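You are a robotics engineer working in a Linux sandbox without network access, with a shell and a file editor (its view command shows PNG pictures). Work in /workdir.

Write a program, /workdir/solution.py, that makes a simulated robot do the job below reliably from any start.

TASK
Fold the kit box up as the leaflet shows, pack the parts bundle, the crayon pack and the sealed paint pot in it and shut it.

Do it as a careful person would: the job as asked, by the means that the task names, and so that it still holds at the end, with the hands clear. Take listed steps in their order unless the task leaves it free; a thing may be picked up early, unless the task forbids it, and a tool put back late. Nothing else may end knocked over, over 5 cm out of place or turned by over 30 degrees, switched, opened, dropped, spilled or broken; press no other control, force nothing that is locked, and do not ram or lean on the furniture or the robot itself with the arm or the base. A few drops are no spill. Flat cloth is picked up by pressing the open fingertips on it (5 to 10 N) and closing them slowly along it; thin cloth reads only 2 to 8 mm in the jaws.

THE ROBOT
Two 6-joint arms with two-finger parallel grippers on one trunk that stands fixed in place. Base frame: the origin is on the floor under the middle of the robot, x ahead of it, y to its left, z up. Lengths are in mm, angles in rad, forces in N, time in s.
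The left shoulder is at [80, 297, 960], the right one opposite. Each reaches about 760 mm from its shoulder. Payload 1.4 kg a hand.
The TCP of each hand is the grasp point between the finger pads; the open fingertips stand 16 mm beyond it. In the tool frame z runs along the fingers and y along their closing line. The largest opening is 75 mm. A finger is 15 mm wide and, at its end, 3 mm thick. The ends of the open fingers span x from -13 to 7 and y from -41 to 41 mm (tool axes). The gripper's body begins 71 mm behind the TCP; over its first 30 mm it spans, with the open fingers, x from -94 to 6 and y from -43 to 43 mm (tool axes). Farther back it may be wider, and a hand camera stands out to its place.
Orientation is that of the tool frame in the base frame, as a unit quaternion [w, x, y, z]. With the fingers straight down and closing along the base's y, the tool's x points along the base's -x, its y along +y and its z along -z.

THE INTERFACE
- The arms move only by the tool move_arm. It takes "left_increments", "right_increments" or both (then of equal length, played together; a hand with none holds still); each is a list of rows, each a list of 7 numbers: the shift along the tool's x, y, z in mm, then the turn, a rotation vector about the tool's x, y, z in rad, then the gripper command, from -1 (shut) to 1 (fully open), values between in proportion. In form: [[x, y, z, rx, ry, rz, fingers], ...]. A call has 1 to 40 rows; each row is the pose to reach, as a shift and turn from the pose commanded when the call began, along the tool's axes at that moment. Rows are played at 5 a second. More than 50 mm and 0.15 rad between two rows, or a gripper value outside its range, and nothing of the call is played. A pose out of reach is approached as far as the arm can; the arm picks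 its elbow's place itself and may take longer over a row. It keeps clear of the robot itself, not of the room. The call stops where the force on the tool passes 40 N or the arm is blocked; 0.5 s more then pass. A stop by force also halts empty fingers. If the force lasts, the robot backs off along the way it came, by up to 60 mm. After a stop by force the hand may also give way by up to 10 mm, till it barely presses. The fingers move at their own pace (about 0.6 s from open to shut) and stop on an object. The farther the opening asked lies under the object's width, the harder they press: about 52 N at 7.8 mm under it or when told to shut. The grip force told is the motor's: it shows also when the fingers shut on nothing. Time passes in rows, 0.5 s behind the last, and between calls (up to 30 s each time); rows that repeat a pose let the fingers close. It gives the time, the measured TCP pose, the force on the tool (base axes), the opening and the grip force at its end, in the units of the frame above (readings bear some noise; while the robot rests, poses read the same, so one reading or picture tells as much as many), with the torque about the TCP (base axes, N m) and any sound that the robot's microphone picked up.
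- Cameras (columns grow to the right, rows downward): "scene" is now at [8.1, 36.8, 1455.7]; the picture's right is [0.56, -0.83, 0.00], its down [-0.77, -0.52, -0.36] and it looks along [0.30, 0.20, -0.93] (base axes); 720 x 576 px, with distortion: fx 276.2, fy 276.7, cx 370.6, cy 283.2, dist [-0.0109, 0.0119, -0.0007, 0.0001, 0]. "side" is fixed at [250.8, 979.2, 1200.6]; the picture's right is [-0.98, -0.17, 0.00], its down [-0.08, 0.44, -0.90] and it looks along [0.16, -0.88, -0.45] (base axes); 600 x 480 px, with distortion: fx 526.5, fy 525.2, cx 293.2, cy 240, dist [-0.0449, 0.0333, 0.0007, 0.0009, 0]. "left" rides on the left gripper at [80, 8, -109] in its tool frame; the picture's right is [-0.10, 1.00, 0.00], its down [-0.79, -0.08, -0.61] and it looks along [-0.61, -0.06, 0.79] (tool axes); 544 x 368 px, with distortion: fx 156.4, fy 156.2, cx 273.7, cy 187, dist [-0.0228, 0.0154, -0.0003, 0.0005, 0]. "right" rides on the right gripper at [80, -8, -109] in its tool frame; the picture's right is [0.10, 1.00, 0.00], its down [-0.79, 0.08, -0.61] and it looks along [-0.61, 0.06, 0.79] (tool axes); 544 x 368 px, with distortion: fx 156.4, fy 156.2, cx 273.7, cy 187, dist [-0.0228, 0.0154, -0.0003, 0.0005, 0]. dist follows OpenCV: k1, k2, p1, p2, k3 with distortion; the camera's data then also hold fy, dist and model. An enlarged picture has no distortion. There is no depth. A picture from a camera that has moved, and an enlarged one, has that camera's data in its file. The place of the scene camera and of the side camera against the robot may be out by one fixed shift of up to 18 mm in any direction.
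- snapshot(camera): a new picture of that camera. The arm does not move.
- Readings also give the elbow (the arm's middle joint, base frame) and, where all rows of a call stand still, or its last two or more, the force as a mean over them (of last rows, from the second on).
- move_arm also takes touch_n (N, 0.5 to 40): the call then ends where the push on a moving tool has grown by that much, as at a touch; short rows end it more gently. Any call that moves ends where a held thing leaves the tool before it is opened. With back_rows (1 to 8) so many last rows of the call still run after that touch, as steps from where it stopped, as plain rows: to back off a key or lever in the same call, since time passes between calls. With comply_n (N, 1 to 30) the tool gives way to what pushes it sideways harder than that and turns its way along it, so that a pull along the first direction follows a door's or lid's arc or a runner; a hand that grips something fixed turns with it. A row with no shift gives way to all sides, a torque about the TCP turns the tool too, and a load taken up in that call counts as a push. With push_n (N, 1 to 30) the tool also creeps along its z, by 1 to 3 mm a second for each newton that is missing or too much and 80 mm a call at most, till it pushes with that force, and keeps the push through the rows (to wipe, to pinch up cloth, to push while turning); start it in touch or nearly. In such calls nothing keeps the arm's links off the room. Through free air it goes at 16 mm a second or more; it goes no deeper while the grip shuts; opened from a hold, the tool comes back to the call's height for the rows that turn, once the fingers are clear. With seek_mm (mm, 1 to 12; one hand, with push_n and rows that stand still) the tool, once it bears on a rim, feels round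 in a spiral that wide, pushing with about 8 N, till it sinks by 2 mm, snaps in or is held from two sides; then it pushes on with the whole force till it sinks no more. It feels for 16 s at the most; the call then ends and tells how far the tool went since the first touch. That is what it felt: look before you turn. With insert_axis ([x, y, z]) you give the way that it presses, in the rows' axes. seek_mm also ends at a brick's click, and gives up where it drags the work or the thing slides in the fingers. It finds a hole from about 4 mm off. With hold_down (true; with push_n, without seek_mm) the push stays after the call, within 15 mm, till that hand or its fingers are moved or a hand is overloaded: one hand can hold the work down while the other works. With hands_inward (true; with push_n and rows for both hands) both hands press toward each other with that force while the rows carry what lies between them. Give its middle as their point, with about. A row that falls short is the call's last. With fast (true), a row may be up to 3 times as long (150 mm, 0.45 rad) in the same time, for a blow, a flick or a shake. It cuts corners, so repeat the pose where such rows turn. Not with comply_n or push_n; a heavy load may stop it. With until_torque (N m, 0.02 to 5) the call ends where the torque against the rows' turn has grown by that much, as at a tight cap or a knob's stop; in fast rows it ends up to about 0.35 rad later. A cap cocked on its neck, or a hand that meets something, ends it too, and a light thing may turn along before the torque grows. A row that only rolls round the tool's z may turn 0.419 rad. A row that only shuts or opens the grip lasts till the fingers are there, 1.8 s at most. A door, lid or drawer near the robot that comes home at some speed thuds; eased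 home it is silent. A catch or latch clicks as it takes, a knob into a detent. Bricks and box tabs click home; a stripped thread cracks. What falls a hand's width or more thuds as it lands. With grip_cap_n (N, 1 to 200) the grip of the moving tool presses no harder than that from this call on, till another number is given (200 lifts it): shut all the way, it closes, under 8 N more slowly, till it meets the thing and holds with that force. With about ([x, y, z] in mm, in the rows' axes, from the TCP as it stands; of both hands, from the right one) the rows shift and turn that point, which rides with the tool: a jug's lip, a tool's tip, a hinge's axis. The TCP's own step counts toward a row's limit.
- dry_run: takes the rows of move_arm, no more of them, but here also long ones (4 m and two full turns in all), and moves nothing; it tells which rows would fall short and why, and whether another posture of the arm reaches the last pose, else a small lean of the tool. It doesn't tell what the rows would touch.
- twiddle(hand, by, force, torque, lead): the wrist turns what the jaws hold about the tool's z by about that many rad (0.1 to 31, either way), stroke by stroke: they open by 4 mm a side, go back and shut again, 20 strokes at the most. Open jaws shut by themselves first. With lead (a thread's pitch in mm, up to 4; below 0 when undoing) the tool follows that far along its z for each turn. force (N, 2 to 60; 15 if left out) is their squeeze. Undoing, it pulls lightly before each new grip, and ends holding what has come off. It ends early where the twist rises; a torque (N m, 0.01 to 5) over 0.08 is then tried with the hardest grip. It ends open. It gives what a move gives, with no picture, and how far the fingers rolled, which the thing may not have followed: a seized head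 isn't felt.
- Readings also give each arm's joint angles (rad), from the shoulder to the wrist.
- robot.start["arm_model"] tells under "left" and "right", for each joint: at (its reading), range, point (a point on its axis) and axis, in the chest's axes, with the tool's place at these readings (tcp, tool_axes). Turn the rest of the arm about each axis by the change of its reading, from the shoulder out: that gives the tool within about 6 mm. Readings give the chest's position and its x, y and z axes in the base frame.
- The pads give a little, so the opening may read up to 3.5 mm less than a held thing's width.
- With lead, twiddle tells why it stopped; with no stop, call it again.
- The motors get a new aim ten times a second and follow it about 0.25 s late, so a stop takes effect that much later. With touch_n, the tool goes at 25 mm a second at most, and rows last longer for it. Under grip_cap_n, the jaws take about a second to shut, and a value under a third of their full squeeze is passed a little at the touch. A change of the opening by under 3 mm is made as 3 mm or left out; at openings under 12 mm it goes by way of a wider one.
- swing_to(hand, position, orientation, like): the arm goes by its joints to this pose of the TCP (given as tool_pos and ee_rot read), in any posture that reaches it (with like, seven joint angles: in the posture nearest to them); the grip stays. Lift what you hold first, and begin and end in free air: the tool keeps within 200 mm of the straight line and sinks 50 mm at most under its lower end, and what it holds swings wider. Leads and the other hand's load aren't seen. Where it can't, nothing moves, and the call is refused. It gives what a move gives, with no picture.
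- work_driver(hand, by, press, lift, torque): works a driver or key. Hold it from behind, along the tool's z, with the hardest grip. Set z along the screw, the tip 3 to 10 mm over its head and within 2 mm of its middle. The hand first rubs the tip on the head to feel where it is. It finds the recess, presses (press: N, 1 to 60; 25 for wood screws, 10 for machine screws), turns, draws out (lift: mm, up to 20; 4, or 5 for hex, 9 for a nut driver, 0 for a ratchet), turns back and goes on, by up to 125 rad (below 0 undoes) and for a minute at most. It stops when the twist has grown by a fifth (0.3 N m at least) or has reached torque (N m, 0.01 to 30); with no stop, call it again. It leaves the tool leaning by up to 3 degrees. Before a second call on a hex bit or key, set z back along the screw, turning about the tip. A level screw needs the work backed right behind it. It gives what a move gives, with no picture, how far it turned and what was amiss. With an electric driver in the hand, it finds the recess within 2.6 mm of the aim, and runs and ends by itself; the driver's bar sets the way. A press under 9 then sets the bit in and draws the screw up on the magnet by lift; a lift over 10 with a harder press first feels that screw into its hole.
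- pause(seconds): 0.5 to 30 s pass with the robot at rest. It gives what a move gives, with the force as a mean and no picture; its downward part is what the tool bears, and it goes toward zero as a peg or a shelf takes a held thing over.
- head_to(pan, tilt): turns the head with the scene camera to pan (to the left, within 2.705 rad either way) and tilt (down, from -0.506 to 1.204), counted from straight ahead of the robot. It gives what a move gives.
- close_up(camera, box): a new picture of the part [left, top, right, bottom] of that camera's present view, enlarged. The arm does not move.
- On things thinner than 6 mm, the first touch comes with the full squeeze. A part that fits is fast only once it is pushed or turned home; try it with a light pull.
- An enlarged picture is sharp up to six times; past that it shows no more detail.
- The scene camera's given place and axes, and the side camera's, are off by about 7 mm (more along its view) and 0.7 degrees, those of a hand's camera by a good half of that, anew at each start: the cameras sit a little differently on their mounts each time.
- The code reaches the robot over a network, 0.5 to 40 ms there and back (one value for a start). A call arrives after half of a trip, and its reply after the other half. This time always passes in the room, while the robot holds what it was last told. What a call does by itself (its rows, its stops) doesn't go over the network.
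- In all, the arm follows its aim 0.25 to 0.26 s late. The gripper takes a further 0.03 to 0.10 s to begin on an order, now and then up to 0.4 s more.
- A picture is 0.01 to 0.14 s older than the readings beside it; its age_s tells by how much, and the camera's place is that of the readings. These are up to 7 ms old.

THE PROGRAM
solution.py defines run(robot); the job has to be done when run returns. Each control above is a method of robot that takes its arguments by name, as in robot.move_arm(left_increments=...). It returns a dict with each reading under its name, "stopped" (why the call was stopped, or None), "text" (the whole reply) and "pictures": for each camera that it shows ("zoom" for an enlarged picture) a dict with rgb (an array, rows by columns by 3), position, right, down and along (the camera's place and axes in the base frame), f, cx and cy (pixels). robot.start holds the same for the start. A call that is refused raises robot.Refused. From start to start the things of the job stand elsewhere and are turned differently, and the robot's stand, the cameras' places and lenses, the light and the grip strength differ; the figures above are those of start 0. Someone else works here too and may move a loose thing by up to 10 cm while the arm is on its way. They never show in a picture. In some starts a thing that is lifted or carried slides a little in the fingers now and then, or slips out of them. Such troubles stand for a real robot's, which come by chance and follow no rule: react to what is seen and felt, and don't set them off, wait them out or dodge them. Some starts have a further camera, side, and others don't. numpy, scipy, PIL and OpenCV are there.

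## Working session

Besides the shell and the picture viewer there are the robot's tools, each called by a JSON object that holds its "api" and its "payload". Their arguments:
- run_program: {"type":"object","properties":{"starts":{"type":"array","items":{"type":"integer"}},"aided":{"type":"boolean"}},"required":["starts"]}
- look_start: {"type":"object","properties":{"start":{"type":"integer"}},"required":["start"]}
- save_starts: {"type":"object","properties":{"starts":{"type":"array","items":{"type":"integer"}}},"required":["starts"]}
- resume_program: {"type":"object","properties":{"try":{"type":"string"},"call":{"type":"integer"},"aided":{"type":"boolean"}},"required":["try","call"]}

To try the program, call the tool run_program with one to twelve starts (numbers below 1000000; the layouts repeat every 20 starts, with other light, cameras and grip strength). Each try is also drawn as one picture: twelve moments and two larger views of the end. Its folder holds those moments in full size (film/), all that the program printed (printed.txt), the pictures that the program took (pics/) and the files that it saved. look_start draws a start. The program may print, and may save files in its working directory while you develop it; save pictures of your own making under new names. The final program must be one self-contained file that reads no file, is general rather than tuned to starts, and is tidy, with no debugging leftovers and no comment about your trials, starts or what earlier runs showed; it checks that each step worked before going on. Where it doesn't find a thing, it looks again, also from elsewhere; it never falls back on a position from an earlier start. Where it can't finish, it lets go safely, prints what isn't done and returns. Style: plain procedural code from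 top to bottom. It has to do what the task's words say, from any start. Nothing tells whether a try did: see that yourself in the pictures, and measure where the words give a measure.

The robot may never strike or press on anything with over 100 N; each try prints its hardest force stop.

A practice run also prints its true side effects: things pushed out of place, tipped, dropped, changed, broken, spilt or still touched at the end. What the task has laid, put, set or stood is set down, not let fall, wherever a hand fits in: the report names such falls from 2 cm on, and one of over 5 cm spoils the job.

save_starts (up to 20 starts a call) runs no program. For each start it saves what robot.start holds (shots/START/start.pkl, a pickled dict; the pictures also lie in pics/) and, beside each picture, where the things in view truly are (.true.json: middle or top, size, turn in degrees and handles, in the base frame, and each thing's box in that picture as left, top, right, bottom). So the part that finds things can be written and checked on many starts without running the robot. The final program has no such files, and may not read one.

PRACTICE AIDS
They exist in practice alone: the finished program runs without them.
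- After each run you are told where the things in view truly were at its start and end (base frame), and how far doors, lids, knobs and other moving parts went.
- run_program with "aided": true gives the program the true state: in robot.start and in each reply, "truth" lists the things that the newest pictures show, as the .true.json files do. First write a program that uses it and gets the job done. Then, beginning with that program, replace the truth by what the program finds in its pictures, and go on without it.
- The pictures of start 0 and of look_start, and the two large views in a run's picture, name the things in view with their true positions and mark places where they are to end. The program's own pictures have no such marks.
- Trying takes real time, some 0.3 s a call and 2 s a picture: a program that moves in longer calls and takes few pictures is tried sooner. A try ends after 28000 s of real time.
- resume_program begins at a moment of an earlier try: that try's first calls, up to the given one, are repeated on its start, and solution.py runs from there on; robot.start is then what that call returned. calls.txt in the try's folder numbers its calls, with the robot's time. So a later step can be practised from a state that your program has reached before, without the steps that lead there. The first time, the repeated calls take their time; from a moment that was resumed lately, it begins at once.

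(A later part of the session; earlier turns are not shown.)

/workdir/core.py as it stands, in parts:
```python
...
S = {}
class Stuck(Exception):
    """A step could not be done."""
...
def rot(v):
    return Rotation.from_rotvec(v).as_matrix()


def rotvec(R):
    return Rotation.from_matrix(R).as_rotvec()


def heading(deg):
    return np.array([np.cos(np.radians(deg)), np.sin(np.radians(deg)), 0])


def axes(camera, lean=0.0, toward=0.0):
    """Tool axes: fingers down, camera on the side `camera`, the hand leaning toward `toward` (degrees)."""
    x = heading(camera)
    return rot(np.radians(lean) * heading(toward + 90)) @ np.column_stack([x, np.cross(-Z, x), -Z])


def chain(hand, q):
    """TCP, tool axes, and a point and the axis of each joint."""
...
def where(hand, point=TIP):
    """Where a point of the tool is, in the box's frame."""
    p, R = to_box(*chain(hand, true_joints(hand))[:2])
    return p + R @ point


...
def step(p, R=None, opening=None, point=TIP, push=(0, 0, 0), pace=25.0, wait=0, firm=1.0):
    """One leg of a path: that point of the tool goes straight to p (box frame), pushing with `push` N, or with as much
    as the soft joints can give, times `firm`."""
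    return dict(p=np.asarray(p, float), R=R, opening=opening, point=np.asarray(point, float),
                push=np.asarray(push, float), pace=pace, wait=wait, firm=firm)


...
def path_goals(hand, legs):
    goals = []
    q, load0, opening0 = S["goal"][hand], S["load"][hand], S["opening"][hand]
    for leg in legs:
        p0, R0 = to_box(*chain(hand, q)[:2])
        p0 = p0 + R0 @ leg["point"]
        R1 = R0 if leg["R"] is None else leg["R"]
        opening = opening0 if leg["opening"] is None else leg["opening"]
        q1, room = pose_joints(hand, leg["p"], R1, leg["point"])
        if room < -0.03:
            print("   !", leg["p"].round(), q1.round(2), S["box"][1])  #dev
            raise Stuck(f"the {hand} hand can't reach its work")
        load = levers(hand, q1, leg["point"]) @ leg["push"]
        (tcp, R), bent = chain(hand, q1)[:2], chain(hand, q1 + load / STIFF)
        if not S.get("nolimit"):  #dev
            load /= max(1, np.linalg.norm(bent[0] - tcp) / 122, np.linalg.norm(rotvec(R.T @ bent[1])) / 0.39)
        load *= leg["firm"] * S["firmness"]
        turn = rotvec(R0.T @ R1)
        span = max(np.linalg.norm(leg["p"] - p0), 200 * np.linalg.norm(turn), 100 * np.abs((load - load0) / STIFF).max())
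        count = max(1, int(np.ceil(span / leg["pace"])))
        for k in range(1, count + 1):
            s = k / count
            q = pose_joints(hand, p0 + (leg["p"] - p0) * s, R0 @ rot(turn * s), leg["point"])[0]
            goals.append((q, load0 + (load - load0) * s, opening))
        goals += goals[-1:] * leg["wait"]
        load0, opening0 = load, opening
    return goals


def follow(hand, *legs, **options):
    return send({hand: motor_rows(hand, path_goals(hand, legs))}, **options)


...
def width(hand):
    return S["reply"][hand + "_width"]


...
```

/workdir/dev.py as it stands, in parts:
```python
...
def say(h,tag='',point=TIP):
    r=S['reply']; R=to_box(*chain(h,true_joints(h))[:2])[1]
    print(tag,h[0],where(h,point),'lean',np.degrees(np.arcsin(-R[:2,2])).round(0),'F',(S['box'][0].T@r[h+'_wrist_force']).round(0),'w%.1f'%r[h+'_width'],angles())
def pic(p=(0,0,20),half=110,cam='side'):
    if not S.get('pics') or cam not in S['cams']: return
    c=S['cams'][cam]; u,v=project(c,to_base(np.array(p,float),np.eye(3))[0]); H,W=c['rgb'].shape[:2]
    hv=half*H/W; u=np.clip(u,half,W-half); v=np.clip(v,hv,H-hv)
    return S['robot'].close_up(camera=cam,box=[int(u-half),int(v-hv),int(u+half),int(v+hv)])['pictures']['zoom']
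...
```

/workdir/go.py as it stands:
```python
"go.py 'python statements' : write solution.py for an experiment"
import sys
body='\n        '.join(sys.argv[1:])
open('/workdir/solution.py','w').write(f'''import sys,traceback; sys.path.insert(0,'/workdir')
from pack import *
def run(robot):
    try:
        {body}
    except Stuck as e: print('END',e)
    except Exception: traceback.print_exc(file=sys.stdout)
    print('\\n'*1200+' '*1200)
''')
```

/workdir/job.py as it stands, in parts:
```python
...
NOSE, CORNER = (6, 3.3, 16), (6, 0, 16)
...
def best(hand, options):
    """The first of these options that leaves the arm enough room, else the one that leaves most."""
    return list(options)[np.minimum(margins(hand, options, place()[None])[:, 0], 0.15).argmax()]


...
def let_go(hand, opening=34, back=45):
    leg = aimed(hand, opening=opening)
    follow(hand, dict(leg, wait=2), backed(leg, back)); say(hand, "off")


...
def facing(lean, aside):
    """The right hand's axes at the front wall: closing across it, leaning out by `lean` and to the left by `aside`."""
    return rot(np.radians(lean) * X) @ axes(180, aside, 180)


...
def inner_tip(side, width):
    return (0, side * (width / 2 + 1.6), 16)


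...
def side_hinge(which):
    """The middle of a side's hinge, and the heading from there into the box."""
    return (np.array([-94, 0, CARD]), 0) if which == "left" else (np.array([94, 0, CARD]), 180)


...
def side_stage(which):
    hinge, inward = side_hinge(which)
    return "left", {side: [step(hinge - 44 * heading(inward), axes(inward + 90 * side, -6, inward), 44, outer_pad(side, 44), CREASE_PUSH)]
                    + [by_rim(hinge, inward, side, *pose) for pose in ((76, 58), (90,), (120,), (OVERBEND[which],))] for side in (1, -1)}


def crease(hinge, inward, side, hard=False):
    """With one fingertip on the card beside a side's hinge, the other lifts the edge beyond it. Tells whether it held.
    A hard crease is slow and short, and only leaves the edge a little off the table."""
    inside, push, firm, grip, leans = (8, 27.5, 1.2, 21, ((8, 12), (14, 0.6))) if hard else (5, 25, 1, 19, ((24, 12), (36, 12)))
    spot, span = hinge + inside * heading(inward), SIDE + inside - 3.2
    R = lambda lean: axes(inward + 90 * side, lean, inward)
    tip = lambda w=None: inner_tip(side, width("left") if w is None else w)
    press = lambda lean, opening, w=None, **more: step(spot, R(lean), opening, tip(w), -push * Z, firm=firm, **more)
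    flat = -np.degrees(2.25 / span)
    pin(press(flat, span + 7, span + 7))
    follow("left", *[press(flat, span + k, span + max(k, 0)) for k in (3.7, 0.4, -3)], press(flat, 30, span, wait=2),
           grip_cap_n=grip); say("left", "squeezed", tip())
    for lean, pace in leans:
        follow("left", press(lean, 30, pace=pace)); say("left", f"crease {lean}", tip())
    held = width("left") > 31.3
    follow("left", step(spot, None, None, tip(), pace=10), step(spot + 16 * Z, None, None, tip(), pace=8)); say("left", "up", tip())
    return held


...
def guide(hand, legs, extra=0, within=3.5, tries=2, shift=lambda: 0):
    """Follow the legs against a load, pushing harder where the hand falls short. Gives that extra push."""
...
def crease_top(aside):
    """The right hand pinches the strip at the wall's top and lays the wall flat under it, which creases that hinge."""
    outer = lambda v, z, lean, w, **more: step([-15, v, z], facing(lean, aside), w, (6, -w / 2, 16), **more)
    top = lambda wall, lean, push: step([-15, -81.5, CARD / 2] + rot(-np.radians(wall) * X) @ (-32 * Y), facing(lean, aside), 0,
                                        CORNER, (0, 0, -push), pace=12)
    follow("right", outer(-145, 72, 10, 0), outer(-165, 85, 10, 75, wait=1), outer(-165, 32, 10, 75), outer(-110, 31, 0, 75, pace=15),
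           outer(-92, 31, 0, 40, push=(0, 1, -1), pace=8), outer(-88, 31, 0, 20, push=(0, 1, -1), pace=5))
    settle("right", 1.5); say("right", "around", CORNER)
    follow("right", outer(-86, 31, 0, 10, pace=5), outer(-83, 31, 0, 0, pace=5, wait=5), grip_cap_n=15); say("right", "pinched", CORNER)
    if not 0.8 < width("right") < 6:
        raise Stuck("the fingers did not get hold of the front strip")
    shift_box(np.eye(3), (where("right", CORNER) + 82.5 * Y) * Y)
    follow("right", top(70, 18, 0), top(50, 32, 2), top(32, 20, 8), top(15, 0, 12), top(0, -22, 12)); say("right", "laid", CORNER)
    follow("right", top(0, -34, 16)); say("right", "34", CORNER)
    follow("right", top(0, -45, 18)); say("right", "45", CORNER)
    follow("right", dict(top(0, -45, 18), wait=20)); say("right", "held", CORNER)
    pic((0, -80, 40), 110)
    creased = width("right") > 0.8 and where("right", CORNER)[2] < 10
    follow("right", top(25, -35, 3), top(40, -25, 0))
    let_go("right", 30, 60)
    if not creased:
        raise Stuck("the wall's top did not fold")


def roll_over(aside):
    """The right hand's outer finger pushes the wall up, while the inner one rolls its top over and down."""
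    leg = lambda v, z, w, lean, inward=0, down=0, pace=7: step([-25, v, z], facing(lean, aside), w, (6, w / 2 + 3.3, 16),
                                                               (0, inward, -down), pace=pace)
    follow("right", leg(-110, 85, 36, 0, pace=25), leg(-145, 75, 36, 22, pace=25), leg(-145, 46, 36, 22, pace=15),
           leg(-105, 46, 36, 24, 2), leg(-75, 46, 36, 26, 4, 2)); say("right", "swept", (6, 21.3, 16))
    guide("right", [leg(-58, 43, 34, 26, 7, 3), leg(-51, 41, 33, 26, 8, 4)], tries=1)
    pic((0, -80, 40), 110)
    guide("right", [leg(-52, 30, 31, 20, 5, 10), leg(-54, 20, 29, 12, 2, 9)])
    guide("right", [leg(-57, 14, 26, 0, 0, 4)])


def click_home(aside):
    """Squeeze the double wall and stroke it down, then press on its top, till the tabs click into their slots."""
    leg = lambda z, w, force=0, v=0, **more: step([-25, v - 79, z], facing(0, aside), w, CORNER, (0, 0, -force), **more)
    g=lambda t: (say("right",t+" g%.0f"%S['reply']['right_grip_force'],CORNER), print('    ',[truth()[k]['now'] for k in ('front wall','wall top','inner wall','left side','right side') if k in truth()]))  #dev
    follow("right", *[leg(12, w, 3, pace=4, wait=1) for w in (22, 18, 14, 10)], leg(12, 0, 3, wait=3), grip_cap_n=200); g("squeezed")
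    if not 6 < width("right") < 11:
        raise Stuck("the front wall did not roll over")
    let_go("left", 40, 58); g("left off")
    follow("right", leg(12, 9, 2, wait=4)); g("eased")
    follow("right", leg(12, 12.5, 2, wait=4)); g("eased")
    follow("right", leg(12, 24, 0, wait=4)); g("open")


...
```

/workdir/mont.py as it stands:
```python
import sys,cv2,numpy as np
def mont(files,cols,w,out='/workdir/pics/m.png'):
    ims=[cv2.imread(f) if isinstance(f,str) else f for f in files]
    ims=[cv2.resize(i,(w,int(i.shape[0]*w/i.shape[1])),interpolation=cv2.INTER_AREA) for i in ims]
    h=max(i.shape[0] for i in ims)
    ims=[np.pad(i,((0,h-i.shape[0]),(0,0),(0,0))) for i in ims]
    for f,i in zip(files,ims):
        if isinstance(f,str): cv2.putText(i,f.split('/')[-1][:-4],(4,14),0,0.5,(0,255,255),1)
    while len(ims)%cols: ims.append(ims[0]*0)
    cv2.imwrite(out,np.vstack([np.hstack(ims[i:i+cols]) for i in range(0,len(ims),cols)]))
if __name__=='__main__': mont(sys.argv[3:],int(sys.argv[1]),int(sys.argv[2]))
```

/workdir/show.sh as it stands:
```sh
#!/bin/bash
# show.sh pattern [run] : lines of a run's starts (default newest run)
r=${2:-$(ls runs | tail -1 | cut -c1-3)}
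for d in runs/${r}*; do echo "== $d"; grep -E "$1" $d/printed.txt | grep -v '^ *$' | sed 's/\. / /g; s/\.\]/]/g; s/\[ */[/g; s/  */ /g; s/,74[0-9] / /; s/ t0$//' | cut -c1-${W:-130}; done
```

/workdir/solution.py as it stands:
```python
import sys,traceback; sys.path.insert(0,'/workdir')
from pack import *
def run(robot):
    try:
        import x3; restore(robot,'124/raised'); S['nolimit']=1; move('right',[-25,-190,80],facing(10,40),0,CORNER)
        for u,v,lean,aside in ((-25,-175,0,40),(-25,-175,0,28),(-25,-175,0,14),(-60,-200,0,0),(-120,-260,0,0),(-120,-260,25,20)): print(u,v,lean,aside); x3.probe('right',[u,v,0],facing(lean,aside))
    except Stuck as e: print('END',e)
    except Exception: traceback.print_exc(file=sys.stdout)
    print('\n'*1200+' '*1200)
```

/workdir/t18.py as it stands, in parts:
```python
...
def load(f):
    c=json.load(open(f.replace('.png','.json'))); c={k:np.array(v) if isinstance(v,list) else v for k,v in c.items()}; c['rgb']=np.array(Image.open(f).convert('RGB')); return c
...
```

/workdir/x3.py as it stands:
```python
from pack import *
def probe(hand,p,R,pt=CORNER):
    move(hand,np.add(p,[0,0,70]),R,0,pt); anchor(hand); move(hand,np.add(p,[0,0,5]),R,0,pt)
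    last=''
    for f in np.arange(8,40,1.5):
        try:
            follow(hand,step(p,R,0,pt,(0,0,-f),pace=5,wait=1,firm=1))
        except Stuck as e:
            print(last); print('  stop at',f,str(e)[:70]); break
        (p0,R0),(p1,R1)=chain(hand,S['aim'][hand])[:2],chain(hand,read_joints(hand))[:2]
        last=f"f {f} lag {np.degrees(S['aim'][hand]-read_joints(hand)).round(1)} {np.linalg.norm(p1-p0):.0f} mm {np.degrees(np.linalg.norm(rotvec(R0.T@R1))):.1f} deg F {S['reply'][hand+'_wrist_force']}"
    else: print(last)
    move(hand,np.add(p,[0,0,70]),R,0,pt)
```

```bash
cd /workdir; W=170 ./show.sh '.' | grep -v '  !'
```

```text
== runs/136_start24
-25 -175 0 40
 ! stopped in row 3 (right hand): the force on the tool passed its limit at 40 []
 stop at 8.0 stopped in row 3 (right hand): the force on the tool passed its limit 
-25 -175 0 28
 ! stopped in row 3 (right hand): the force on the tool passed its limit at 40 []
 stop at 8.0 stopped in row 3 (right hand): the force on the tool passed its limit 
-25 -175 0 14
 ! [-25 -175 70] [0.6 1.3 0.4 1.2 1.5 -0.3] [390.5 164 737.1]
END the right hand can't reach its work
```

```bash
cd /workdir; sed -i 's/move(hand,np.add(p,\[0,0,5\]),R,0,pt)/move(hand,np.add(p,[0,0,15]),R,0,pt); move(hand,p,R,0,pt,pace=3)/' x3.py
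python3 go.py "import x3; restore(robot,'124/raised'); S['nolimit']=1; move('right',[-25,-110,130],facing(10,40),0,CORNER); let_go('left',40,58); park('left')" "for u,v,lean,aside in ((0,-30,0,40),(0,-30,0,28),(0,-30,-30,28),(-20,-30,0,16)): print(u,v,lean,aside); x3.probe('right',[u,v,2.7],facing(lean,aside))"
```

```text
(no output)
```

{"api": "resume_program", "payload": {"try": "124_start24", "call": 173, "aided": false}}

```text
start 24: the program ran to its end; ended at 370 s after 50 calls; force stops 0; side effects: none; picture: runs/137_start24/film.png
truly, at the start (base frame, mm): kit box middle [431.0, 137.0, 741.0], turned 54.0 degrees; parts bundle middle [594.0, -34.0, 755.0], turned 146.0 degrees; kit box inside top [430.0, 138.0, 743.0], turned 54.0 degrees; crayon pack middle [639.0, 33.0, 755.0], turned 146.0 degrees; sealed paint pot middle [684.0, 99.0, 759.0], turned 146.0 degrees; kit box left front ear middle [446.0, -13.0, 741.0], turned to 0.0 degrees (shut 90.0, open 0.0); kit box left side middle [365.0, 46.0, 741.0], turned to 0.0 degrees (shut 90.0, open 0.0); kit box back wall middle [350.0, 196.0, 741.0], turned to -0.0 degrees (shut 90.0, open 0.0); kit box lid middle [274.0, 253.0, 741.0], turned to 0.0 degrees (shut 90.0, open 0.0); kit box right back ear middle [418.0, 286.0, 741.0], turned to 0.0 degrees (shut 90.0, open 0.0); kit box right lid wing middle [333.0, 337.0, 741.0], turned to 0.0 degrees (shut 90.0, open 0.0); kit box left lid wing middle [211.0, 171.0, 741.0], turned to 0.0 degrees (shut 90.0, open 0.0); kit box left back ear middle [285.0, 105.0, 741.0], turned to 0.0 degrees (shut 90.0, open 0.0); kit box lid flap middle [201.0, 306.0, 741.0], turned to 0.0 degrees (shut 90.0, open 0.0); kit box right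 side middle [498.0, 228.0, 741.0], turned to 0.0 degrees (shut 90.0, open 0.0); kit box front wall middle [512.0, 78.0, 741.0], turned to -0.0 degrees (shut 90.0, open 0.0)
truly, at the end (base frame, mm): kit box middle [410.0, 171.0, 741.0], turned 52.0 degrees; parts bundle middle [596.0, -34.0, 755.0], turned 145.0 degrees; kit box inside top [409.0, 172.0, 743.0], turned 52.0 degrees; crayon pack middle [641.0, 32.0, 755.0], turned 146.0 degrees; sealed paint pot middle [686.0, 98.0, 759.0], turned 146.0 degrees; kit box left side middle [351.0, 95.0, 760.0], turned to 81.9 degrees (shut 90.0, open 0.0); kit box front wall middle [485.0, 112.0, 754.0], turned to 42.3 degrees (shut 90.0, open 0.0); kit box left front ear middle [429.0, 62.0, 763.0], turned to 79.7 degrees (shut 90.0, open 0.0); kit box wall top middle [498.0, 102.0, 769.0], turned to 0.9 degrees (shut 90.0, open 0.0); kit box inner wall middle [510.0, 93.0, 784.0], turned to 1.1 degrees (shut 90.0, open 0.0); kit box right front ear middle [518.0, 180.0, 763.0], turned to 87.2 degrees (shut 90.0, open 0.0); kit box right side middle [469.0, 247.0, 760.0], turned to 82.7 degrees (shut 90.0, open 0.0); kit box back wall middle [331.0, 233.0, 742.0], turned to 0.0 degrees (shut 90.0, open 0.0); kit box left back ear middle [270.0, 153.0, 759.0], turned to -9.5 degrees (shut 90.0, open 0.0); kit box right back ear middle [392.0, 309.0, 760.0], turned to -2.8 degrees (shut 90.0, open 0.0); kit box lid middle [256.0, 291.0, 742.0], turned to -0.0 degrees (shut 90.0, open 0.0)
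truly, parts that move: kit box left front ear turns from 90 (shut) to 0 (open) degrees: 0 at the start, 0 to 88.2 on the way, 79.7 at the end; kit box left side turns from 90 (shut) to 0 (open) degrees: 0 at the start, 0 to 81.9 on the way, 81.9 at the end; kit box back wall turns from 90 (shut) to 0 (open) degrees: -0 at the start, -0 to 0.9 on the way, 0 at the end; kit box lid turns from 90 (shut) to 0 (open) degrees: 0 at the start, -0.1 to 0 on the way, -0 at the end; kit box right back ear turns from 90 (shut) to 0 (open) degrees: 0 at the start, -2.9 to 0 on the way, -2.8 at the end; kit box right lid wing turns from 90 (shut) to 0 (open) degrees: 0 at the start, 0 to 0.8 on the way, 0.8 at the end; kit box left lid wing turns from 90 (shut) to 0 (open) degrees: 0 at the start, 0 to 0 on the way, 0 at the end; kit box left back ear turns from 90 (shut) to 0 (open) degrees: 0 at the start, -9.5 to 0 on the way, -9.5 at the end
  73.] [ 0.9  1.3  0.4  1.2  1.6 -0. ] [390.5 164.  737.1]
END the right hand can't reach its work
```

```bash
cd /workdir; W=170 ./show.sh '.' | grep -v '^ !'
```

```text
== runs/137_start24
off l [90.4 78.9 62 ] lean [-1 21] F [1 -3 -3] w40.2 
0 -30 0 40
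f 14.0 lag [-0.4 5.7 3.3 9.3 0.3 0 ] 117 mm 18.4 deg F [-1.3, -1.3, 13.7]
 stop at 15.5 stopped in row 2 (right hand): the arm was blocked (hand on something 
0 -30 0 28
f 21.5 lag [-0 8.4 4.2 8.6 0.7 -0 ] 140 mm 21.2 deg F [0.2, 0.0, 20.8]
 stop at 23.0 stopped in row 2 (right hand): the arm was blocked (hand on something 
0 -30 -30 28
f 20.0 lag [-0.5 7.7 3.8 7.1 -8.5 2.3] 131 mm 19.7 deg F [-2.8, -2.9, 19.8]
 stop at 21.5 stopped in row 2 (right hand): the arm was blocked (hand on something 
-20 -30 0 16
END the right hand can't reach its work
```

```bash
cd /workdir; grep -h "blocked" runs/13[57]*/printed.txt | head -3; grep -l "blocked" runs/*/printed.txt | tr '\n' ' '; cat > t22.py <<'E'
from pack import *
for f in ('102_start32/cal','091_start7/cal','102_start24/cal','102_start27/cal'):
    S.update(pickle.load(open('/workdir/runs/'+f+'.pkl','rb'))); S['firmness']=1
    for which in ('right','left'):
        hinge,inward=side_hinge(which); side=best(*side_stage(which))
        for inside,push,firm,lean in ((5,25,1,0),(5,25,1,36),(8,27.5,1.2,14)):
            leg=step(hinge+inside*heading(inward),axes(inward+90*side,lean,inward),30,inner_tip(side,38),-push*Z,firm=firm)
            try: q,load,_=path_goals('left',[leg])[-1]
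            except Stuck: continue
            (p0,R0),(p1,R1)=chain('left',q)[:2],chain('left',q+load/STIFF)[:2]
            print(f,which,push,lean,np.degrees(load/STIFF).round(1),'%.0f %.0f'%(np.linalg.norm(p1-p0),np.degrees(np.linalg.norm(rotvec(R0.T@R1)))))
E
python3 t22.py 2>&1 | grep -v '!'
```

```text
   ! stopped in row 4 (right hand): the arm was blocked; the commanded pose is n []
END stopped in row 4 (right hand): the arm was blocked; the commanded pose is now the measured one
   ! stopped in row 2 (right hand): the arm was blocked (hand on something outsi []
runs/034_start18/printed.txt runs/081_start18/printed.txt runs/102_start24/printed.txt runs/102_start27/printed.txt runs/105_start32/printed.txt runs/107_start32/printed.txt runs/109_start32/printed.txt runs/113_start32/printed.txt runs/117_start32/printed.txt runs/120_start32/printed.txt runs/124_start24/printed.txt runs/129_start24/printed.txt runs/135_start24/printed.txt runs/137_start24/printed.txt 102_start32/cal right 25 0 [ 0.   6.7  3.4 -1.5  6.8 -0. ] 76 11
102_start32/cal right 25 36 [ 0.   4.6  3.1 14.   1.2 -2.6] 118 22
102_start32/cal right 27.5 14 [ 0.   8.8  5.3  9.8  6.8 -2. ] 141 25
102_start32/cal left 25 0 [ 0.   3.8  2.2 -2.4 -6.5  0. ] 35 7
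102_start32/cal left 25 36 [  0.    3.8   0.6 -19.9   1.2  -3.7] 82 17
102_start32/cal left 27.5 14 [  0.    5.1   2.3 -11.4  -3.6  -2. ] 38 6
091_start7/cal right 25 0 [ 0.   7.5  3.4 -6.9 -1.  -0. ] 75 4
091_start7/cal right 25 36 [  0.    7.3   3.7   1.3 -13.9   3.7] 107 18
091_start7/cal right 27.5 14 [ 0.   9.8  4.8 -3.6 -7.9  2. ] 111 13
091_start7/cal left 25 0 [ 0.   6.3  2.9 -6.  -3.6  0. ] 54 5
091_start7/cal left 25 36 [  0.    6.2   2.2 -13.2   9.5  -3.7] 79 12
091_start7/cal left 27.5 14 [ 0.   8.3  3.7 -9.9  2.6 -2. ] 72 4
102_start24/cal right 25 0 [ 0.   7.3  3.3 -7.   0.2 -0. ] 71 4
102_start24/cal right 25 36 [  0.    7.1   3.4  -2.6 -13.8   3.7] 97 15
102_start24/cal right 27.5 14 [ 0.   9.6  4.6 -5.5 -6.9  2. ] 103 11
102_start24/cal left 25 0 [ 0.   6.7  3.1 -6.5 -2.5 -0. ] 61 4
102_start24/cal left 25 36 [  0.    6.6   2.6 -10.   11.5  -3.7] 83 12
102_start24/cal left 27.5 14 [ 0.   8.9  4.  -8.7  4.2 -2. ] 83 6
102_start27/cal right 25 0 [ 0.   7.5  3.4 -6.9 -1.  -0. ] 74 4
102_start27/cal right 25 36 [  0.    7.3   3.7   1.3 -13.9   3.7] 106 18
102_start27/cal right 27.5 14 [ 0.   9.8  4.8 -3.6 -7.9  2. ] 110 13
102_start27/cal left 25 0 [ 0.   6.2  2.9 -6.  -3.6  0. ] 54 5
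102_start27/cal left 25 36 [  0.    6.1   2.2 -13.2   9.5  -3.7] 79 12
102_start27/cal left 27.5 14 [ 0.   8.2  3.7 -9.9  2.6 -2. ] 72 4
```

```bash
cd /workdir; python3 - <<'E'
s=open('core.py').read()
s=s.replace('''        if not S.get("nolimit"):  #dev
            load /= max(1, np.linalg.norm(bent[0] - tcp) / 122, np.linalg.norm(rotvec(R.T @ bent[1])) / 0.39)
        load *= leg["firm"] * S["firmness"]
''','''        strain = max(np.linalg.norm(bent[0] - tcp) / 108, np.linalg.norm(rotvec(R.T @ bent[1])) / 0.345)
        load *= S["firmness"] / max(1, strain / leg["firm"])
''')
s=s.replace('''pushing with `push` N, or with as much
    as the soft joints can give, times `firm`."""''','''pushing with `push` N, or with as much
    as the soft joints can give; `firm` raises that bound."""''')
open('core.py','w').write(s)
s=open('job.py').read()
s=s.replace("(8, 27.5, 1.2, 21, ((8, 12), (14, 0.6))) if hard else (5, 25, 1, 19,","(8, 33, 1.35, 21, ((8, 12), (14, 0.6))) if hard else (5, 25, 1.13, 19,")
a=s.index('    follow("right", top(0, -34, 16))'); b=s.index('def roll_over')
s=s[:a]+'''    if width("right") < 0.8 or where("right", CORNER)[2] > 10:
        raise Stuck("the wall's top did not fold")
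    pinned = lambda lean, push, **more: step([-15, -107, CARD], facing(lean, aside), 10, (6, 8.3, 16), (0, 0, -push), pace=10, **more)
    follow("right", pinned(-26, 12, wait=2), grip_cap_n=200); say("right", "pinned", (6, 8.3, 16))
    follow("right", pinned(-48, 12)); say("right", "leaned", (6, 8.3, 16))
    follow("right", pinned(-48, 12, wait=20)); say("right", "held", (6, 8.3, 16))
    pic((0, -80, 40), 110)
    follow("right", pinned(-25, 4), top(25, -20, 0, 14), top(35, -12, 0, 24))
    let_go("right", 30, 60)


'''+s[b:]
s=s.replace('''    top = lambda wall, lean, push: step([-15, -81.5, CARD / 2] + rot(-np.radians(wall) * X) @ (-32 * Y), facing(lean, aside), 0,
                                        CORNER, (0, 0, -push), pace=12)''','''    top = lambda wall, lean, push, w=0: step([-15, -81.5, CARD / 2] + rot(-np.radians(wall) * X) @ (-32 * Y), facing(lean, aside), w,
                                             CORNER, (0, 0, -push), pace=12)''')
open('job.py','w').write(s)
E
python3 go.py "restore(robot,'124/raised'); S['pics']=True" "crease_top(34); keep('top'); roll_over(40); keep('rolled'); click_home(28)"
```

```text
(no output)
```

{"api": "resume_program", "payload": {"try": "124_start24", "call": 173, "aided": true}}

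```text
start 24: the program ran to its end; ended at 359 s after 23 calls; force stops 0; side effects: kit box inner is still touched; kit box right side is still touched; picture: runs/138_start24/film.png
truly, at the start (base frame, mm): kit box middle [431.0, 137.0, 741.0], turned 54.0 degrees; parts bundle middle [594.0, -34.0, 755.0], turned 146.0 degrees; kit box inside top [430.0, 138.0, 743.0], turned 54.0 degrees; crayon pack middle [639.0, 33.0, 755.0], turned 146.0 degrees; sealed paint pot middle [684.0, 99.0, 759.0], turned 146.0 degrees; kit box left front ear middle [446.0, -13.0, 741.0], turned to 0.0 degrees (shut 90.0, open 0.0); kit box left side middle [365.0, 46.0, 741.0], turned to 0.0 degrees (shut 90.0, open 0.0); kit box back wall middle [350.0, 196.0, 741.0], turned to -0.0 degrees (shut 90.0, open 0.0); kit box lid middle [274.0, 253.0, 741.0], turned to 0.0 degrees (shut 90.0, open 0.0); kit box right back ear middle [418.0, 286.0, 741.0], turned to 0.0 degrees (shut 90.0, open 0.0); kit box right lid wing middle [333.0, 337.0, 741.0], turned to 0.0 degrees (shut 90.0, open 0.0); kit box left lid wing middle [211.0, 171.0, 741.0], turned to 0.0 degrees (shut 90.0, open 0.0); kit box left back ear middle [285.0, 105.0, 741.0], turned to 0.0 degrees (shut 90.0, open 0.0); kit box lid flap middle [201.0, 306.0, 741.0], turned to 0.0 degrees (shut 90.0, open 0.0); kit box right side middle [498.0, 228.0, 741.0], turned to 0.0 degrees (shut 90.0, open 0.0); kit box front wall middle [512.0, 78.0, 741.0], turned to -0.0 degrees (shut 90.0, open 0.0)
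truly, at the end (base frame, mm): kit box middle [409.0, 168.0, 741.0], turned 53.0 degrees; parts bundle middle [596.0, -34.0, 755.0], turned 145.0 degrees; kit box inside top [407.0, 169.0, 743.0], turned 53.0 degrees; crayon pack middle [641.0, 32.0, 755.0], turned 146.0 degrees; sealed paint pot middle [686.0, 98.0, 759.0], turned 146.0 degrees; kit box right back ear middle [387.0, 303.0, 760.0], turned to -2.8 degrees (shut 90.0, open 0.0); kit box wall top middle [478.0, 115.0, 778.0], turned to 92.4 degrees (shut 90.0, open 0.0); kit box inner wall middle [461.0, 128.0, 779.0], turned to 10.4 degrees (shut 90.0, open 0.0); kit box front wall middle [477.0, 115.0, 760.0], turned to 76.3 degrees (shut 90.0, open 0.0); kit box left front ear middle [428.0, 63.0, 761.0], turned to 88.0 degrees (shut 90.0, open 0.0); kit box right side middle [465.0, 242.0, 760.0], turned to 92.4 degrees (shut 90.0, open 0.0); kit box back wall middle [329.0, 229.0, 741.0], turned to 0.1 degrees (shut 90.0, open 0.0); kit box right front ear middle [514.0, 176.0, 759.0], turned to 89.0 degrees (shut 90.0, open 0.0); kit box left side middle [351.0, 93.0, 760.0], turned to 88.1 degrees (shut 90.0, open 0.0); kit box right lid wing middle [314.0, 370.0, 742.0], turned to 0.8 degrees (shut 90.0, open 0.0); kit box lid middle [253.0, 286.0, 742.0], turned to -0.1 degrees (shut 90.0, open 0.0)
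truly, parts that move: kit box left front ear turns from 90 (shut) to 0 (open) degrees: 0 at the start, 0 to 102.5 on the way, 88 at the end; kit box left side turns from 90 (shut) to 0 (open) degrees: 0 at the start, 0 to 88.1 on the way, 88.1 at the end; kit box back wall turns from 90 (shut) to 0 (open) degrees: -0 at the start, -0 to 0.9 on the way, 0.1 at the end; kit box lid turns from 90 (shut) to 0 (open) degrees: 0 at the start, -0.1 to 0 on the way, -0.1 at the end; kit box right back ear turns from 90 (shut) to 0 (open) degrees: 0 at the start, -2.9 to 0 on the way, -2.8 at the end; kit box right lid wing turns from 90 (shut) to 0 (open) degrees: 0 at the start, 0 to 0.8 on the way, 0.8 at the end; kit box left lid wing turns from 90 (shut) to 0 (open) degrees: 0 at the start, 0 to 0 on the way, 0 at the end; kit box left back ear turns from 90 (shut) to 0 (open) degrees: 0 at the start, 0 to 0 on the way, 0 at the end
 LFE=88 FW=76 WT=92 IW=10
     [76.3, 92.4, 10.4, 88.1, 92.4]
END the front wall did not roll over
```

```bash
cd /workdir; W=170 ./show.sh '.' | grep -v '^ !'; python3 mont.py 3 450 runs/138*/pics/*zoom.png
```

```text
== runs/138_start24
around r [-11.8 -83.8 33.6] lean [-35 1] F [0 -2 2] w19.9 FW=85 WT=3 IW=2 box 408,170 52
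pinched r [-12.7 -90.3 33.5] lean [-35 1] F [-3 -1 1] w2.8 FW=87 box 408,169 52
laid r [-15.5 -116.7 -5.5] lean [-34 17] F [2 -3 11] w2.8 LS=80 LFE=80 FW=-0 WT=106 IW=6 box 409,168 53
pinned r [-15.7 -111.8 -6.1] lean [-34 21] F [3 -2 10] w9.4 WT=98 IW=8
leaned r [-16.6 -110.6 -7.9] lean [-34 37] F [-0 -3 11] w9.4 WT=116 IW=10
held r [-17 -110.6 -8.9] lean [-34 37] F [1 -3 11] w9.4 
off r [-42.7 -95.7 73.4] lean [-34 10] F [7 -2 -1] w29.7 FW=23 WT=67 IW=2
KEEP top call 185 t 339.8 LS=80 RS=92 LFE=80 RFE=88 FW=23 WT=67 LBE=-10 box 409,168 53
swept r [-27.8 -66.6 47.8] lean [-40 -21] F [-3 -2 -1] w35.7 LFE=88 FW=59 WT=94 IW=3 box 409,168 52
guide [0 -10 -10] [0 -1 -2] r [-26.8 -47.6 52.7] lean [-40 -21] F [1 -6 3] w33.2 LFE=102 FW=90 WT=65 IW=1
guide [0 -5 -10] [0 -1 -4] r [-27.2 -45.7 50.6] lean [-40 -21] F [4 -10 8] w32.9 
guide [0 -4 -15] [0 0 -4] r [-27 -48.3 44.8] lean [-40 -16] F [2 -7 13] w30.1 IW=8
guide [0 -4 -12] [0 0 -8] r [-28.4 -47.7 42.1] lean [-39 -16] F [-2 -6 17] w30.1 box 408,168 52
guide [0 -5 -17] [0 1 -9] r [-28 -48.9 36.7] lean [-40 -10] F [1 -3 17] w30.1 LS=83 WT=71 IW=12 box 408,168 53
guide [0 -5 -17] [0 1 -9] r [-27.9 -48.8 37 ] lean [-40 -10] F [-3 -2 18] w29.7 
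guide [0 -2 -20] [0 -0 -8] r [-26.4 -55.1 34.4] lean [-40 -1] F [-1 -1 9] w26.2 LS=86 LFE=99 FW=88 WT=76 IW=22 box 409,168 53
guide [0 -3 -16] [0 -0 -9] r [-27.9 -54.1 29.6] lean [-40 -0] F [-0 -0 18] w26.2 
KEEP rolled call 195 t 353.6 LS=86 RS=92 LFE=98 RFE=90 FW=88 WT=78 IW=23 LBE=-10 box 409,168 53
squeezed g37 r [-20.7 -82.6 33.6] lean [-29 1] F [-2 0 11] w0.0 LS=88 LFE=88 FW=76 WT=92 IW=10
 [76.3, 92.4, 10.4, 88.1, 92.4]
END the front wall did not roll over
```

```bash
cd /workdir; python3 - <<'E'
s=open('job.py').read()
a=s.index('def roll_over'); b=s.index('def click_home')
s=s[:a]+'''def roll_over(aside, upright):
    """The right hand's outer finger pushes the wall up, while the inner one rolls its top over and down."""
    leg = lambda v, z, w, lean, aside, inward=0, down=0, pace=7, **more: step(
        [-25, v, z], facing(lean, aside), w, (6, w / 2 + 3.3, 16), (0, inward, -down), pace=pace, **more)
    tip = lambda: where("right", (6, width("right") / 2 + 3.3, 16))
    follow("right", leg(-110, 85, 36, 0, aside, pace=25), leg(-145, 75, 36, 22, aside, pace=25), leg(-145, 46, 36, 22, aside, pace=15),
           leg(-105, 46, 36, 24, aside, 2), leg(-75, 46, 36, 26, aside, 4, 2), leg(-56, 43, 36, 26, aside, 6, 4)); say("right", "swept", (6, 21.3, 16))
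    follow("right", leg(-50, 42, 36, 8, upright, 4, 10)); say("right", "upright", (6, 21.3, 16))
    for inward, down in ((4, 14), (3, 18), (2, 22), (6, 8), (1, 20), (4, 26), (-1, 26)):
        if tip()[2] > 26:
            follow("right", leg(-50, 38, 36, 8, upright, inward, down, pace=5, wait=3)); say("right", f"press {inward} {down}", (6, 21.3, 16))
    pic((0, -80, 40), 110)
    guide("right", [leg(-52, 16, 33, 0, upright, 0, 4)])


'''+s[b:]
open('job.py','w').write(s)
E
python3 go.py "restore(robot,'138/top'); S['pics']=True; print(best(*at_front((-25,-50,55,8),(-25,-79,52,0))))" "roll_over(40,22); keep('rolled'); click_home(22)"
```

```text
(no output)
```

{"api": "resume_program", "payload": {"try": "138_start24", "call": 185, "aided": true}}

```text
start 24: the program ran to its end; ended at 364 s after 13 calls; force stops 0; side effects: kit box roll is still touched; kit box right side is still touched; picture: runs/139_start24/film.png
truly, at the start (base frame, mm): kit box middle [431.0, 137.0, 741.0], turned 54.0 degrees; parts bundle middle [594.0, -34.0, 755.0], turned 146.0 degrees; kit box inside top [430.0, 138.0, 743.0], turned 54.0 degrees; crayon pack middle [639.0, 33.0, 755.0], turned 146.0 degrees; sealed paint pot middle [684.0, 99.0, 759.0], turned 146.0 degrees; kit box left front ear middle [446.0, -13.0, 741.0], turned to 0.0 degrees (shut 90.0, open 0.0); kit box left side middle [365.0, 46.0, 741.0], turned to 0.0 degrees (shut 90.0, open 0.0); kit box back wall middle [350.0, 196.0, 741.0], turned to -0.0 degrees (shut 90.0, open 0.0); kit box lid middle [274.0, 253.0, 741.0], turned to 0.0 degrees (shut 90.0, open 0.0); kit box right back ear middle [418.0, 286.0, 741.0], turned to 0.0 degrees (shut 90.0, open 0.0); kit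 box right lid wing middle [333.0, 337.0, 741.0], turned to 0.0 degrees (shut 90.0, open 0.0); kit box left lid wing middle [211.0, 171.0, 741.0], turned to 0.0 degrees (shut 90.0, open 0.0); kit box left back ear middle [285.0, 105.0, 741.0], turned to 0.0 degrees (shut 90.0, open 0.0); kit box lid flap middle [201.0, 306.0, 741.0], turned to 0.0 degrees (shut 90.0, open 0.0); kit box right side middle [498.0, 228.0, 741.0], turned to 0.0 degrees (shut 90.0, open 0.0); kit box front wall middle [512.0, 78.0, 741.0], turned to -0.0 degrees (shut 90.0, open 0.0)
truly, at the end (base frame, mm): kit box middle [409.0, 168.0, 741.0], turned 53.0 degrees; parts bundle middle [596.0, -34.0, 755.0], turned 145.0 degrees; kit box inside top [407.0, 169.0, 743.0], turned 53.0 degrees; crayon pack middle [641.0, 32.0, 755.0], turned 146.0 degrees; sealed paint pot middle [686.0, 98.0, 759.0], turned 146.0 degrees; kit box wall top middle [479.0, 113.0, 778.0], turned to 90.4 degrees (shut 90.0, open 0.0); kit box right back ear middle [387.0, 303.0, 760.0], turned to -2.8 degrees (shut 90.0, open 0.0); kit box inner wall middle [463.0, 126.0, 783.0], turned to 3.9 degrees (shut 90.0, open 0.0); kit box front wall middle [478.0, 115.0, 759.0], turned to 72.9 degrees (shut 90.0, open 0.0); kit box left front ear middle [428.0, 62.0, 761.0], turned to 87.0 degrees (shut 90.0, open 0.0); kit box right side middle [465.0, 242.0, 760.0], turned to 92.4 degrees (shut 90.0, open 0.0); kit box back wall middle [329.0, 228.0, 741.0], turned to 0.1 degrees (shut 90.0, open 0.0); kit box right front ear middle [514.0, 176.0, 759.0], turned to 88.9 degrees (shut 90.0, open 0.0); kit box left side middle [351.0, 92.0, 760.0], turned to 85.8 degrees (shut 90.0, open 0.0); kit box right lid wing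 middle [314.0, 370.0, 742.0], turned to 0.8 degrees (shut 90.0, open 0.0); kit box lid middle [253.0, 286.0, 742.0], turned to -0.0 degrees (shut 90.0, open 0.0)
truly, parts that move: kit box left front ear turns from 90 (shut) to 0 (open) degrees: 0 at the start, 0 to 110.5 on the way, 87 at the end; kit box left side turns from 90 (shut) to 0 (open) degrees: 0 at the start, 0 to 90.1 on the way, 85.8 at the end; kit box back wall turns from 90 (shut) to 0 (open) degrees: -0 at the start, -0 to 0.9 on the way, 0.1 at the end; kit box lid turns from 90 (shut) to 0 (open) degrees: 0 at the start, -0.1 to 0 on the way, -0 at the end; kit box right back ear turns from 90 (shut) to 0 (open) degrees: 0 at the start, -2.9 to 0 on the way, -2.8 at the end; kit box right lid wing turns from 90 (shut) to 0 (open) degrees: 0 at the start, 0 to 0.8 on the way, 0.8 at the end; kit box left lid wing turns from 90 (shut) to 0 (open) degrees: 0 at the start, 0 to 0 on the way, 0 at the end; kit box left back ear turns from 90 (shut) to 0 (open) degrees: 0 at the start, 0 to 0 on the way, 0 at the end
.0 LS=86 LFE=87 FW=73 IW=4
     [72.9, 90.4, 3.9, 85.8, 92.4]
END the front wall did not roll over
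```

```bash
cd /workdir; W=170 ./show.sh '.'
```

```text
== runs/139_start24
22
swept r [-25.1 -60.4 48.3] lean [-40 -20] F [1 -8 5] w36.0 LFE=89 FW=65 WT=90 IW=4
upright r [-25.6 -45.4 35 ] lean [-22 -8] F [-10 -0 7] w35.3 LS=84 LFE=110 FW=86 WT=82 IW=9
press 4 14 r [-24.3 -44.1 33.2] lean [-22 -7] F [0 -2 14] w35.3 
press 3 18 r [-25.8 -45.2 31.1] lean [-21 -7] F [-4 -0 17] w35.3 
press 2 22 r [-25.9 -46.6 30.8] lean [-21 -7] F [-1 -0 19] w35.3 WT=83
press 6 8 r [-24.1 -44.6 34.9] lean [-22 -7] F [-9 -2 8] w35.7 LFE=108
press 1 20 r [-26.4 -48.7 30 ] lean [-21 -6] F [5 -0 19] w35.7 
press 4 26 r [-26.9 -46.7 29.8] lean [-21 -6] F [3 -1 20] w35.7 IW=10
press -1 26 r [-26.8 -51.1 29.1] lean [-22 -6] F [3 1 20] w35.7 
guide [-0 -1 -16] [0 -0 -4] r [-23.3 -50.6 32.1] lean [-22 -0] F [7 -1 8] w32.9 LS=89 LFE=106 WT=89
guide [-0 -1 -13] [0 -0 -7] r [-24.8 -50.7 28.6] lean [-23 0] F [-6 1 10] w32.9 
KEEP rolled call 197 t 360.4 LS=90 RS=92 LFE=106 RFE=89 FW=85 WT=91 IW=11 LBE=-10 box 409,168 53
squeezed g40 r [-19.8 -89.8 32 ] lean [-23 2] F [-2 -1 8] w0.0 LS=86 LFE=87 FW=73 IW=4
 [72.9, 90.4, 3.9, 85.8, 92.4]
END the front wall did not roll over
```

```bash
cd /workdir; for r in 094 102 121 091; do W=140 ./show.sh '^bent|^off l.*(LS|RS)=|KEEP (sides|ears)' $r; done 2>/dev/null | sed 's/lean.*w/w/' | head -70; sed -n '/^PANELS/,/^def /p' see.py | head -40
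```

```text
== runs/094_start0
off l [102.4 -1.8 60.2] w44.4 RS=62 box 362,255 22
bent l [76.4 -0.2 12.4] w2.0 RS=144 RFE=-17 RBE=-17 box 357,255 22
off l [100.1 -1.4 68.3] w40.0 RS=83 RFE=-4 RBE=-5 box 357,254 22
off l [94.1 10.5 64.6] w34.0 RS=83 box 341,183 53
off l [-99.8 -2.8 61.3] w44.0 LS=61 box 340,182 53
bent l [-69.5 -6.2 16.1] w2.2 LS=146 RS=81 LFE=-24 LBE=-24 box 353,184 53 t1
off l [-98.4 0.3 68.5] w40.0 LS=85 LFE=-9 LBE=-10 box 342,182 53
KEEP sides call 101 t 194.1 LS=85 RS=80 LFE=-9 RFE=-4 LBE=-10 RBE=-4 box 342,182 53
KEEP ears call 124 t 241.6 LS=79 RS=76 LFE=75 RFE=80 LBE=-10 RBE=-4 box 344,181 53
== runs/094_start2
off l [101.9 -1.4 63 ] w44.5 RS=62 box 424,124 72
bent l [72.4 -3.3 16.7] w1.9 RS=142 RFE=-12 RBE=-13 box 425,120 72
off l [97.5 -2.8 68.4] w40.0 RS=82 RFE=-1 RBE=-1 box 423,124 72
off l [93 12.9 62.8] w34.1 RS=82
off l [-100.3 0.2 60.5] w43.8 LS=62 box 362,145 53
bent l [-73.6 -1.4 11.9] w2.2 LS=148 LFE=-28 LBE=-28 box 366,148 53
off l [-97.9 0.1 68.2] w40.2 LS=86 LFE=-12 LBE=-12 box 362,148 53
KEEP sides call 118 t 219.6 LS=86 RS=81 LFE=-12 LBE=-12 box 362,148 53
KEEP ears call 142 t 269.3 LS=79 RS=75 LFE=72 RFE=80 LBE=-12 box 364,147 53
== runs/102_start20
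== runs/102_start24
off l [102.4 -3.4 61.1] w44.4 RS=62 box 430,133 53
bent l [73.5 0.9 14.9] w2.1 RS=143 RFE=-15 RBE=-15 box 428,127 54
off l [101 -0.1 68.3] w39.9 RS=83 RFE=-1 RBE=-2 box 429,130 54
off l [94.8 22.6 58.6] w33.9 RS=83
off l [-101.4 -1.7 61.2] w44.4 LS=62 box 396,165 53
bent l [-70.9 -5.6 17.7] w2.4 LS=146 RS=81 LFE=-24 LBE=-24 box 404,172 53 t1
off l [-98.1 -0.8 64.3] w40.2 LS=84 LFE=-9 LBE=-10 box 398,166 53
KEEP sides call 123 t 222.7 LS=84 RS=81 LFE=-9 LBE=-10 box 398,166 53
off l [-54.7 -100.2 55.9] w31.8 LS=77 LFE=75 box 396,162 53
KEEP ears call 150 t 274.4 LS=77 RS=78 LFE=75 RFE=79 LBE=-10 box 399,165 53
== runs/102_start27
off l [100.7 -2.4 58 ] w43.9 RS=62 box 385,52 28
bent l [75.3 -3.5 14.5] w2.2 RS=143 RFE=-14 RBE=-14 box 384,49 28
off l [101.1 -1.5 70.9] w40.0 RS=82 RFE=-1 RBE=-1 box 387,51 28
off l [93.6 11.3 65.7] w33.8 RS=82
off l [-100.6 -1.1 60.7] w43.6 LS=46 box 399,128 51
bent l [-68.3 -0.8 15 ] w2.2 LS=148 LFE=-28 LBE=-28 box 399,126 51
off l [-101.3 0.2 65.7] w40.0 LS=85 LFE=-11 LBE=-11 box 394,120 51
KEEP sides call 135 t 244.4 LS=85 RS=82 LFE=-11 LBE=-11 box 394,120 51
off l [-93.8 -0.2 66 ] w34.2 LS=85
off l [-54.4 -99.8 57.7] w32.0 LS=78 LFE=75 box 377,131 51
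KEEP ears call 169 t 304.4 LS=78 RS=76 LFE=75 RFE=84 LBE=-11 box 382,135 51
== runs/102_start32
== runs/121_start32
== runs/091_start0
== runs/091_start7
off l [102.2 -2.1 61.2] w44.2 RS=45 box 375,52 28
bent l [75 -5.6 16 ] w2.0 RS=145 RFE=-20 RBE=-20 box 386,51 28
off l [98.1 0.2 64.7] w39.8 RS=84 RFE=-6 RBE=-7 box 388,54 27
off l [94.6 23.5 57.6] w34.0 RS=84
off l [-101.9 -0.4 59 ] w43.8 LS=43 box 369,111 36
bent l [-72.1 0.7 15.6] w2.0 LS=143 LFE=-16 LBE=-16 box 369,109 36
off l [-98.2 -2.3 66.2] w39.8 LS=83 LFE=-3 LBE=-4 box 364,104 36
KEEP sides call 127 t 230.1 LS=83 RS=83 LFE=-3 RFE=-6 LBE=-4 RBE=-7 box 364,104 36
off l [55.3 -101.6 57.4] w32.0 RS=78 RFE=73 box 365,103 36
KEEP ears call 155 t 281.3 LS=78 RS=78 LFE=67 RFE=73 LBE=-4 RBE=-7 box 365,103 36
PANELS = {
    "base": (None, (0, 0), 0, both([(94.3, -81.5), (94.3, 81.5)])),
    "front wall": ("base", (0, -81.5), -90, both([(95.4, -118.7), (95.4, -87), (94.3, -81.5)])),
    "wall top": ("front wall", (0, -118.7), -90, both([(91, -125.4), (91.4, -118.7)])),
    "inner wall": ("wall top", (0, -125.4), -90,
                   both([(34.3, -160), (36, -162.8), (67.9, -162.8), (69.3, -160), (88.5, -160), (91, -125.4)])),
    "back wall": ("base", (0, 81.5), 90, both([(94.3, 81.5), (94.3, 118.5)])),
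    "lid": ("back wall", (0, 118.5), 90, both([(90.3, 118.5), (90.3, 271.8)])),
    "flap": ("lid", (0, 271.8), 90, both([(84.8, 271.8), (73.4, 301.4)])),
}
for name, parent, (u, v), lies, outline in (
        ("side", "base", (94, 0), 0, [(94, -79), (131.2, -79), (131.2, 79), (94, 79)]),
        ("front ear", "side", (113, -78.1), -90, [(97.4, -78.1), (97.4, -125.2), (119, -125.2), (129.4, -105.4), (129.4, -78.1)]),
        ("back ear", "side", (113, 78.1), 90, [(129.4, 78.1), (129.4, 103.1), (119, 123), (97.7, 123), (97.7, 78.1)]),
        ("wing", "lid", (89.4, 195), 0,
         [(89.4, 125.3), (99, 128.9), (109.5, 140.3), (118.9, 157.5), (118.9, 254.5), (89.4, 266.1)])):
    PANELS["right " + name] = (parent.replace("side", "right side"), (u, v), lies, outline)
    PANELS["left " + name] = (parent.replace("side", "left side"), (-u, v), 180 - lies, mirrored(outline))

CELL = 4
HEAD_DOUBT = (18, 0.012)

# The table's tint, and the tints of all that lies on it against the table's.
BLUE = (-0.145, -0.14, 4.9)
TINTS = {"table": (0, 0), "board": (-0.03, 0.26), "white": (0.165, 0.2), "card": (0.315, 0.44),
         "yellow": (0.22, 0.9), "orange": (0.75, 0.65)}


def tray_pose(tilt, rise=0):
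```

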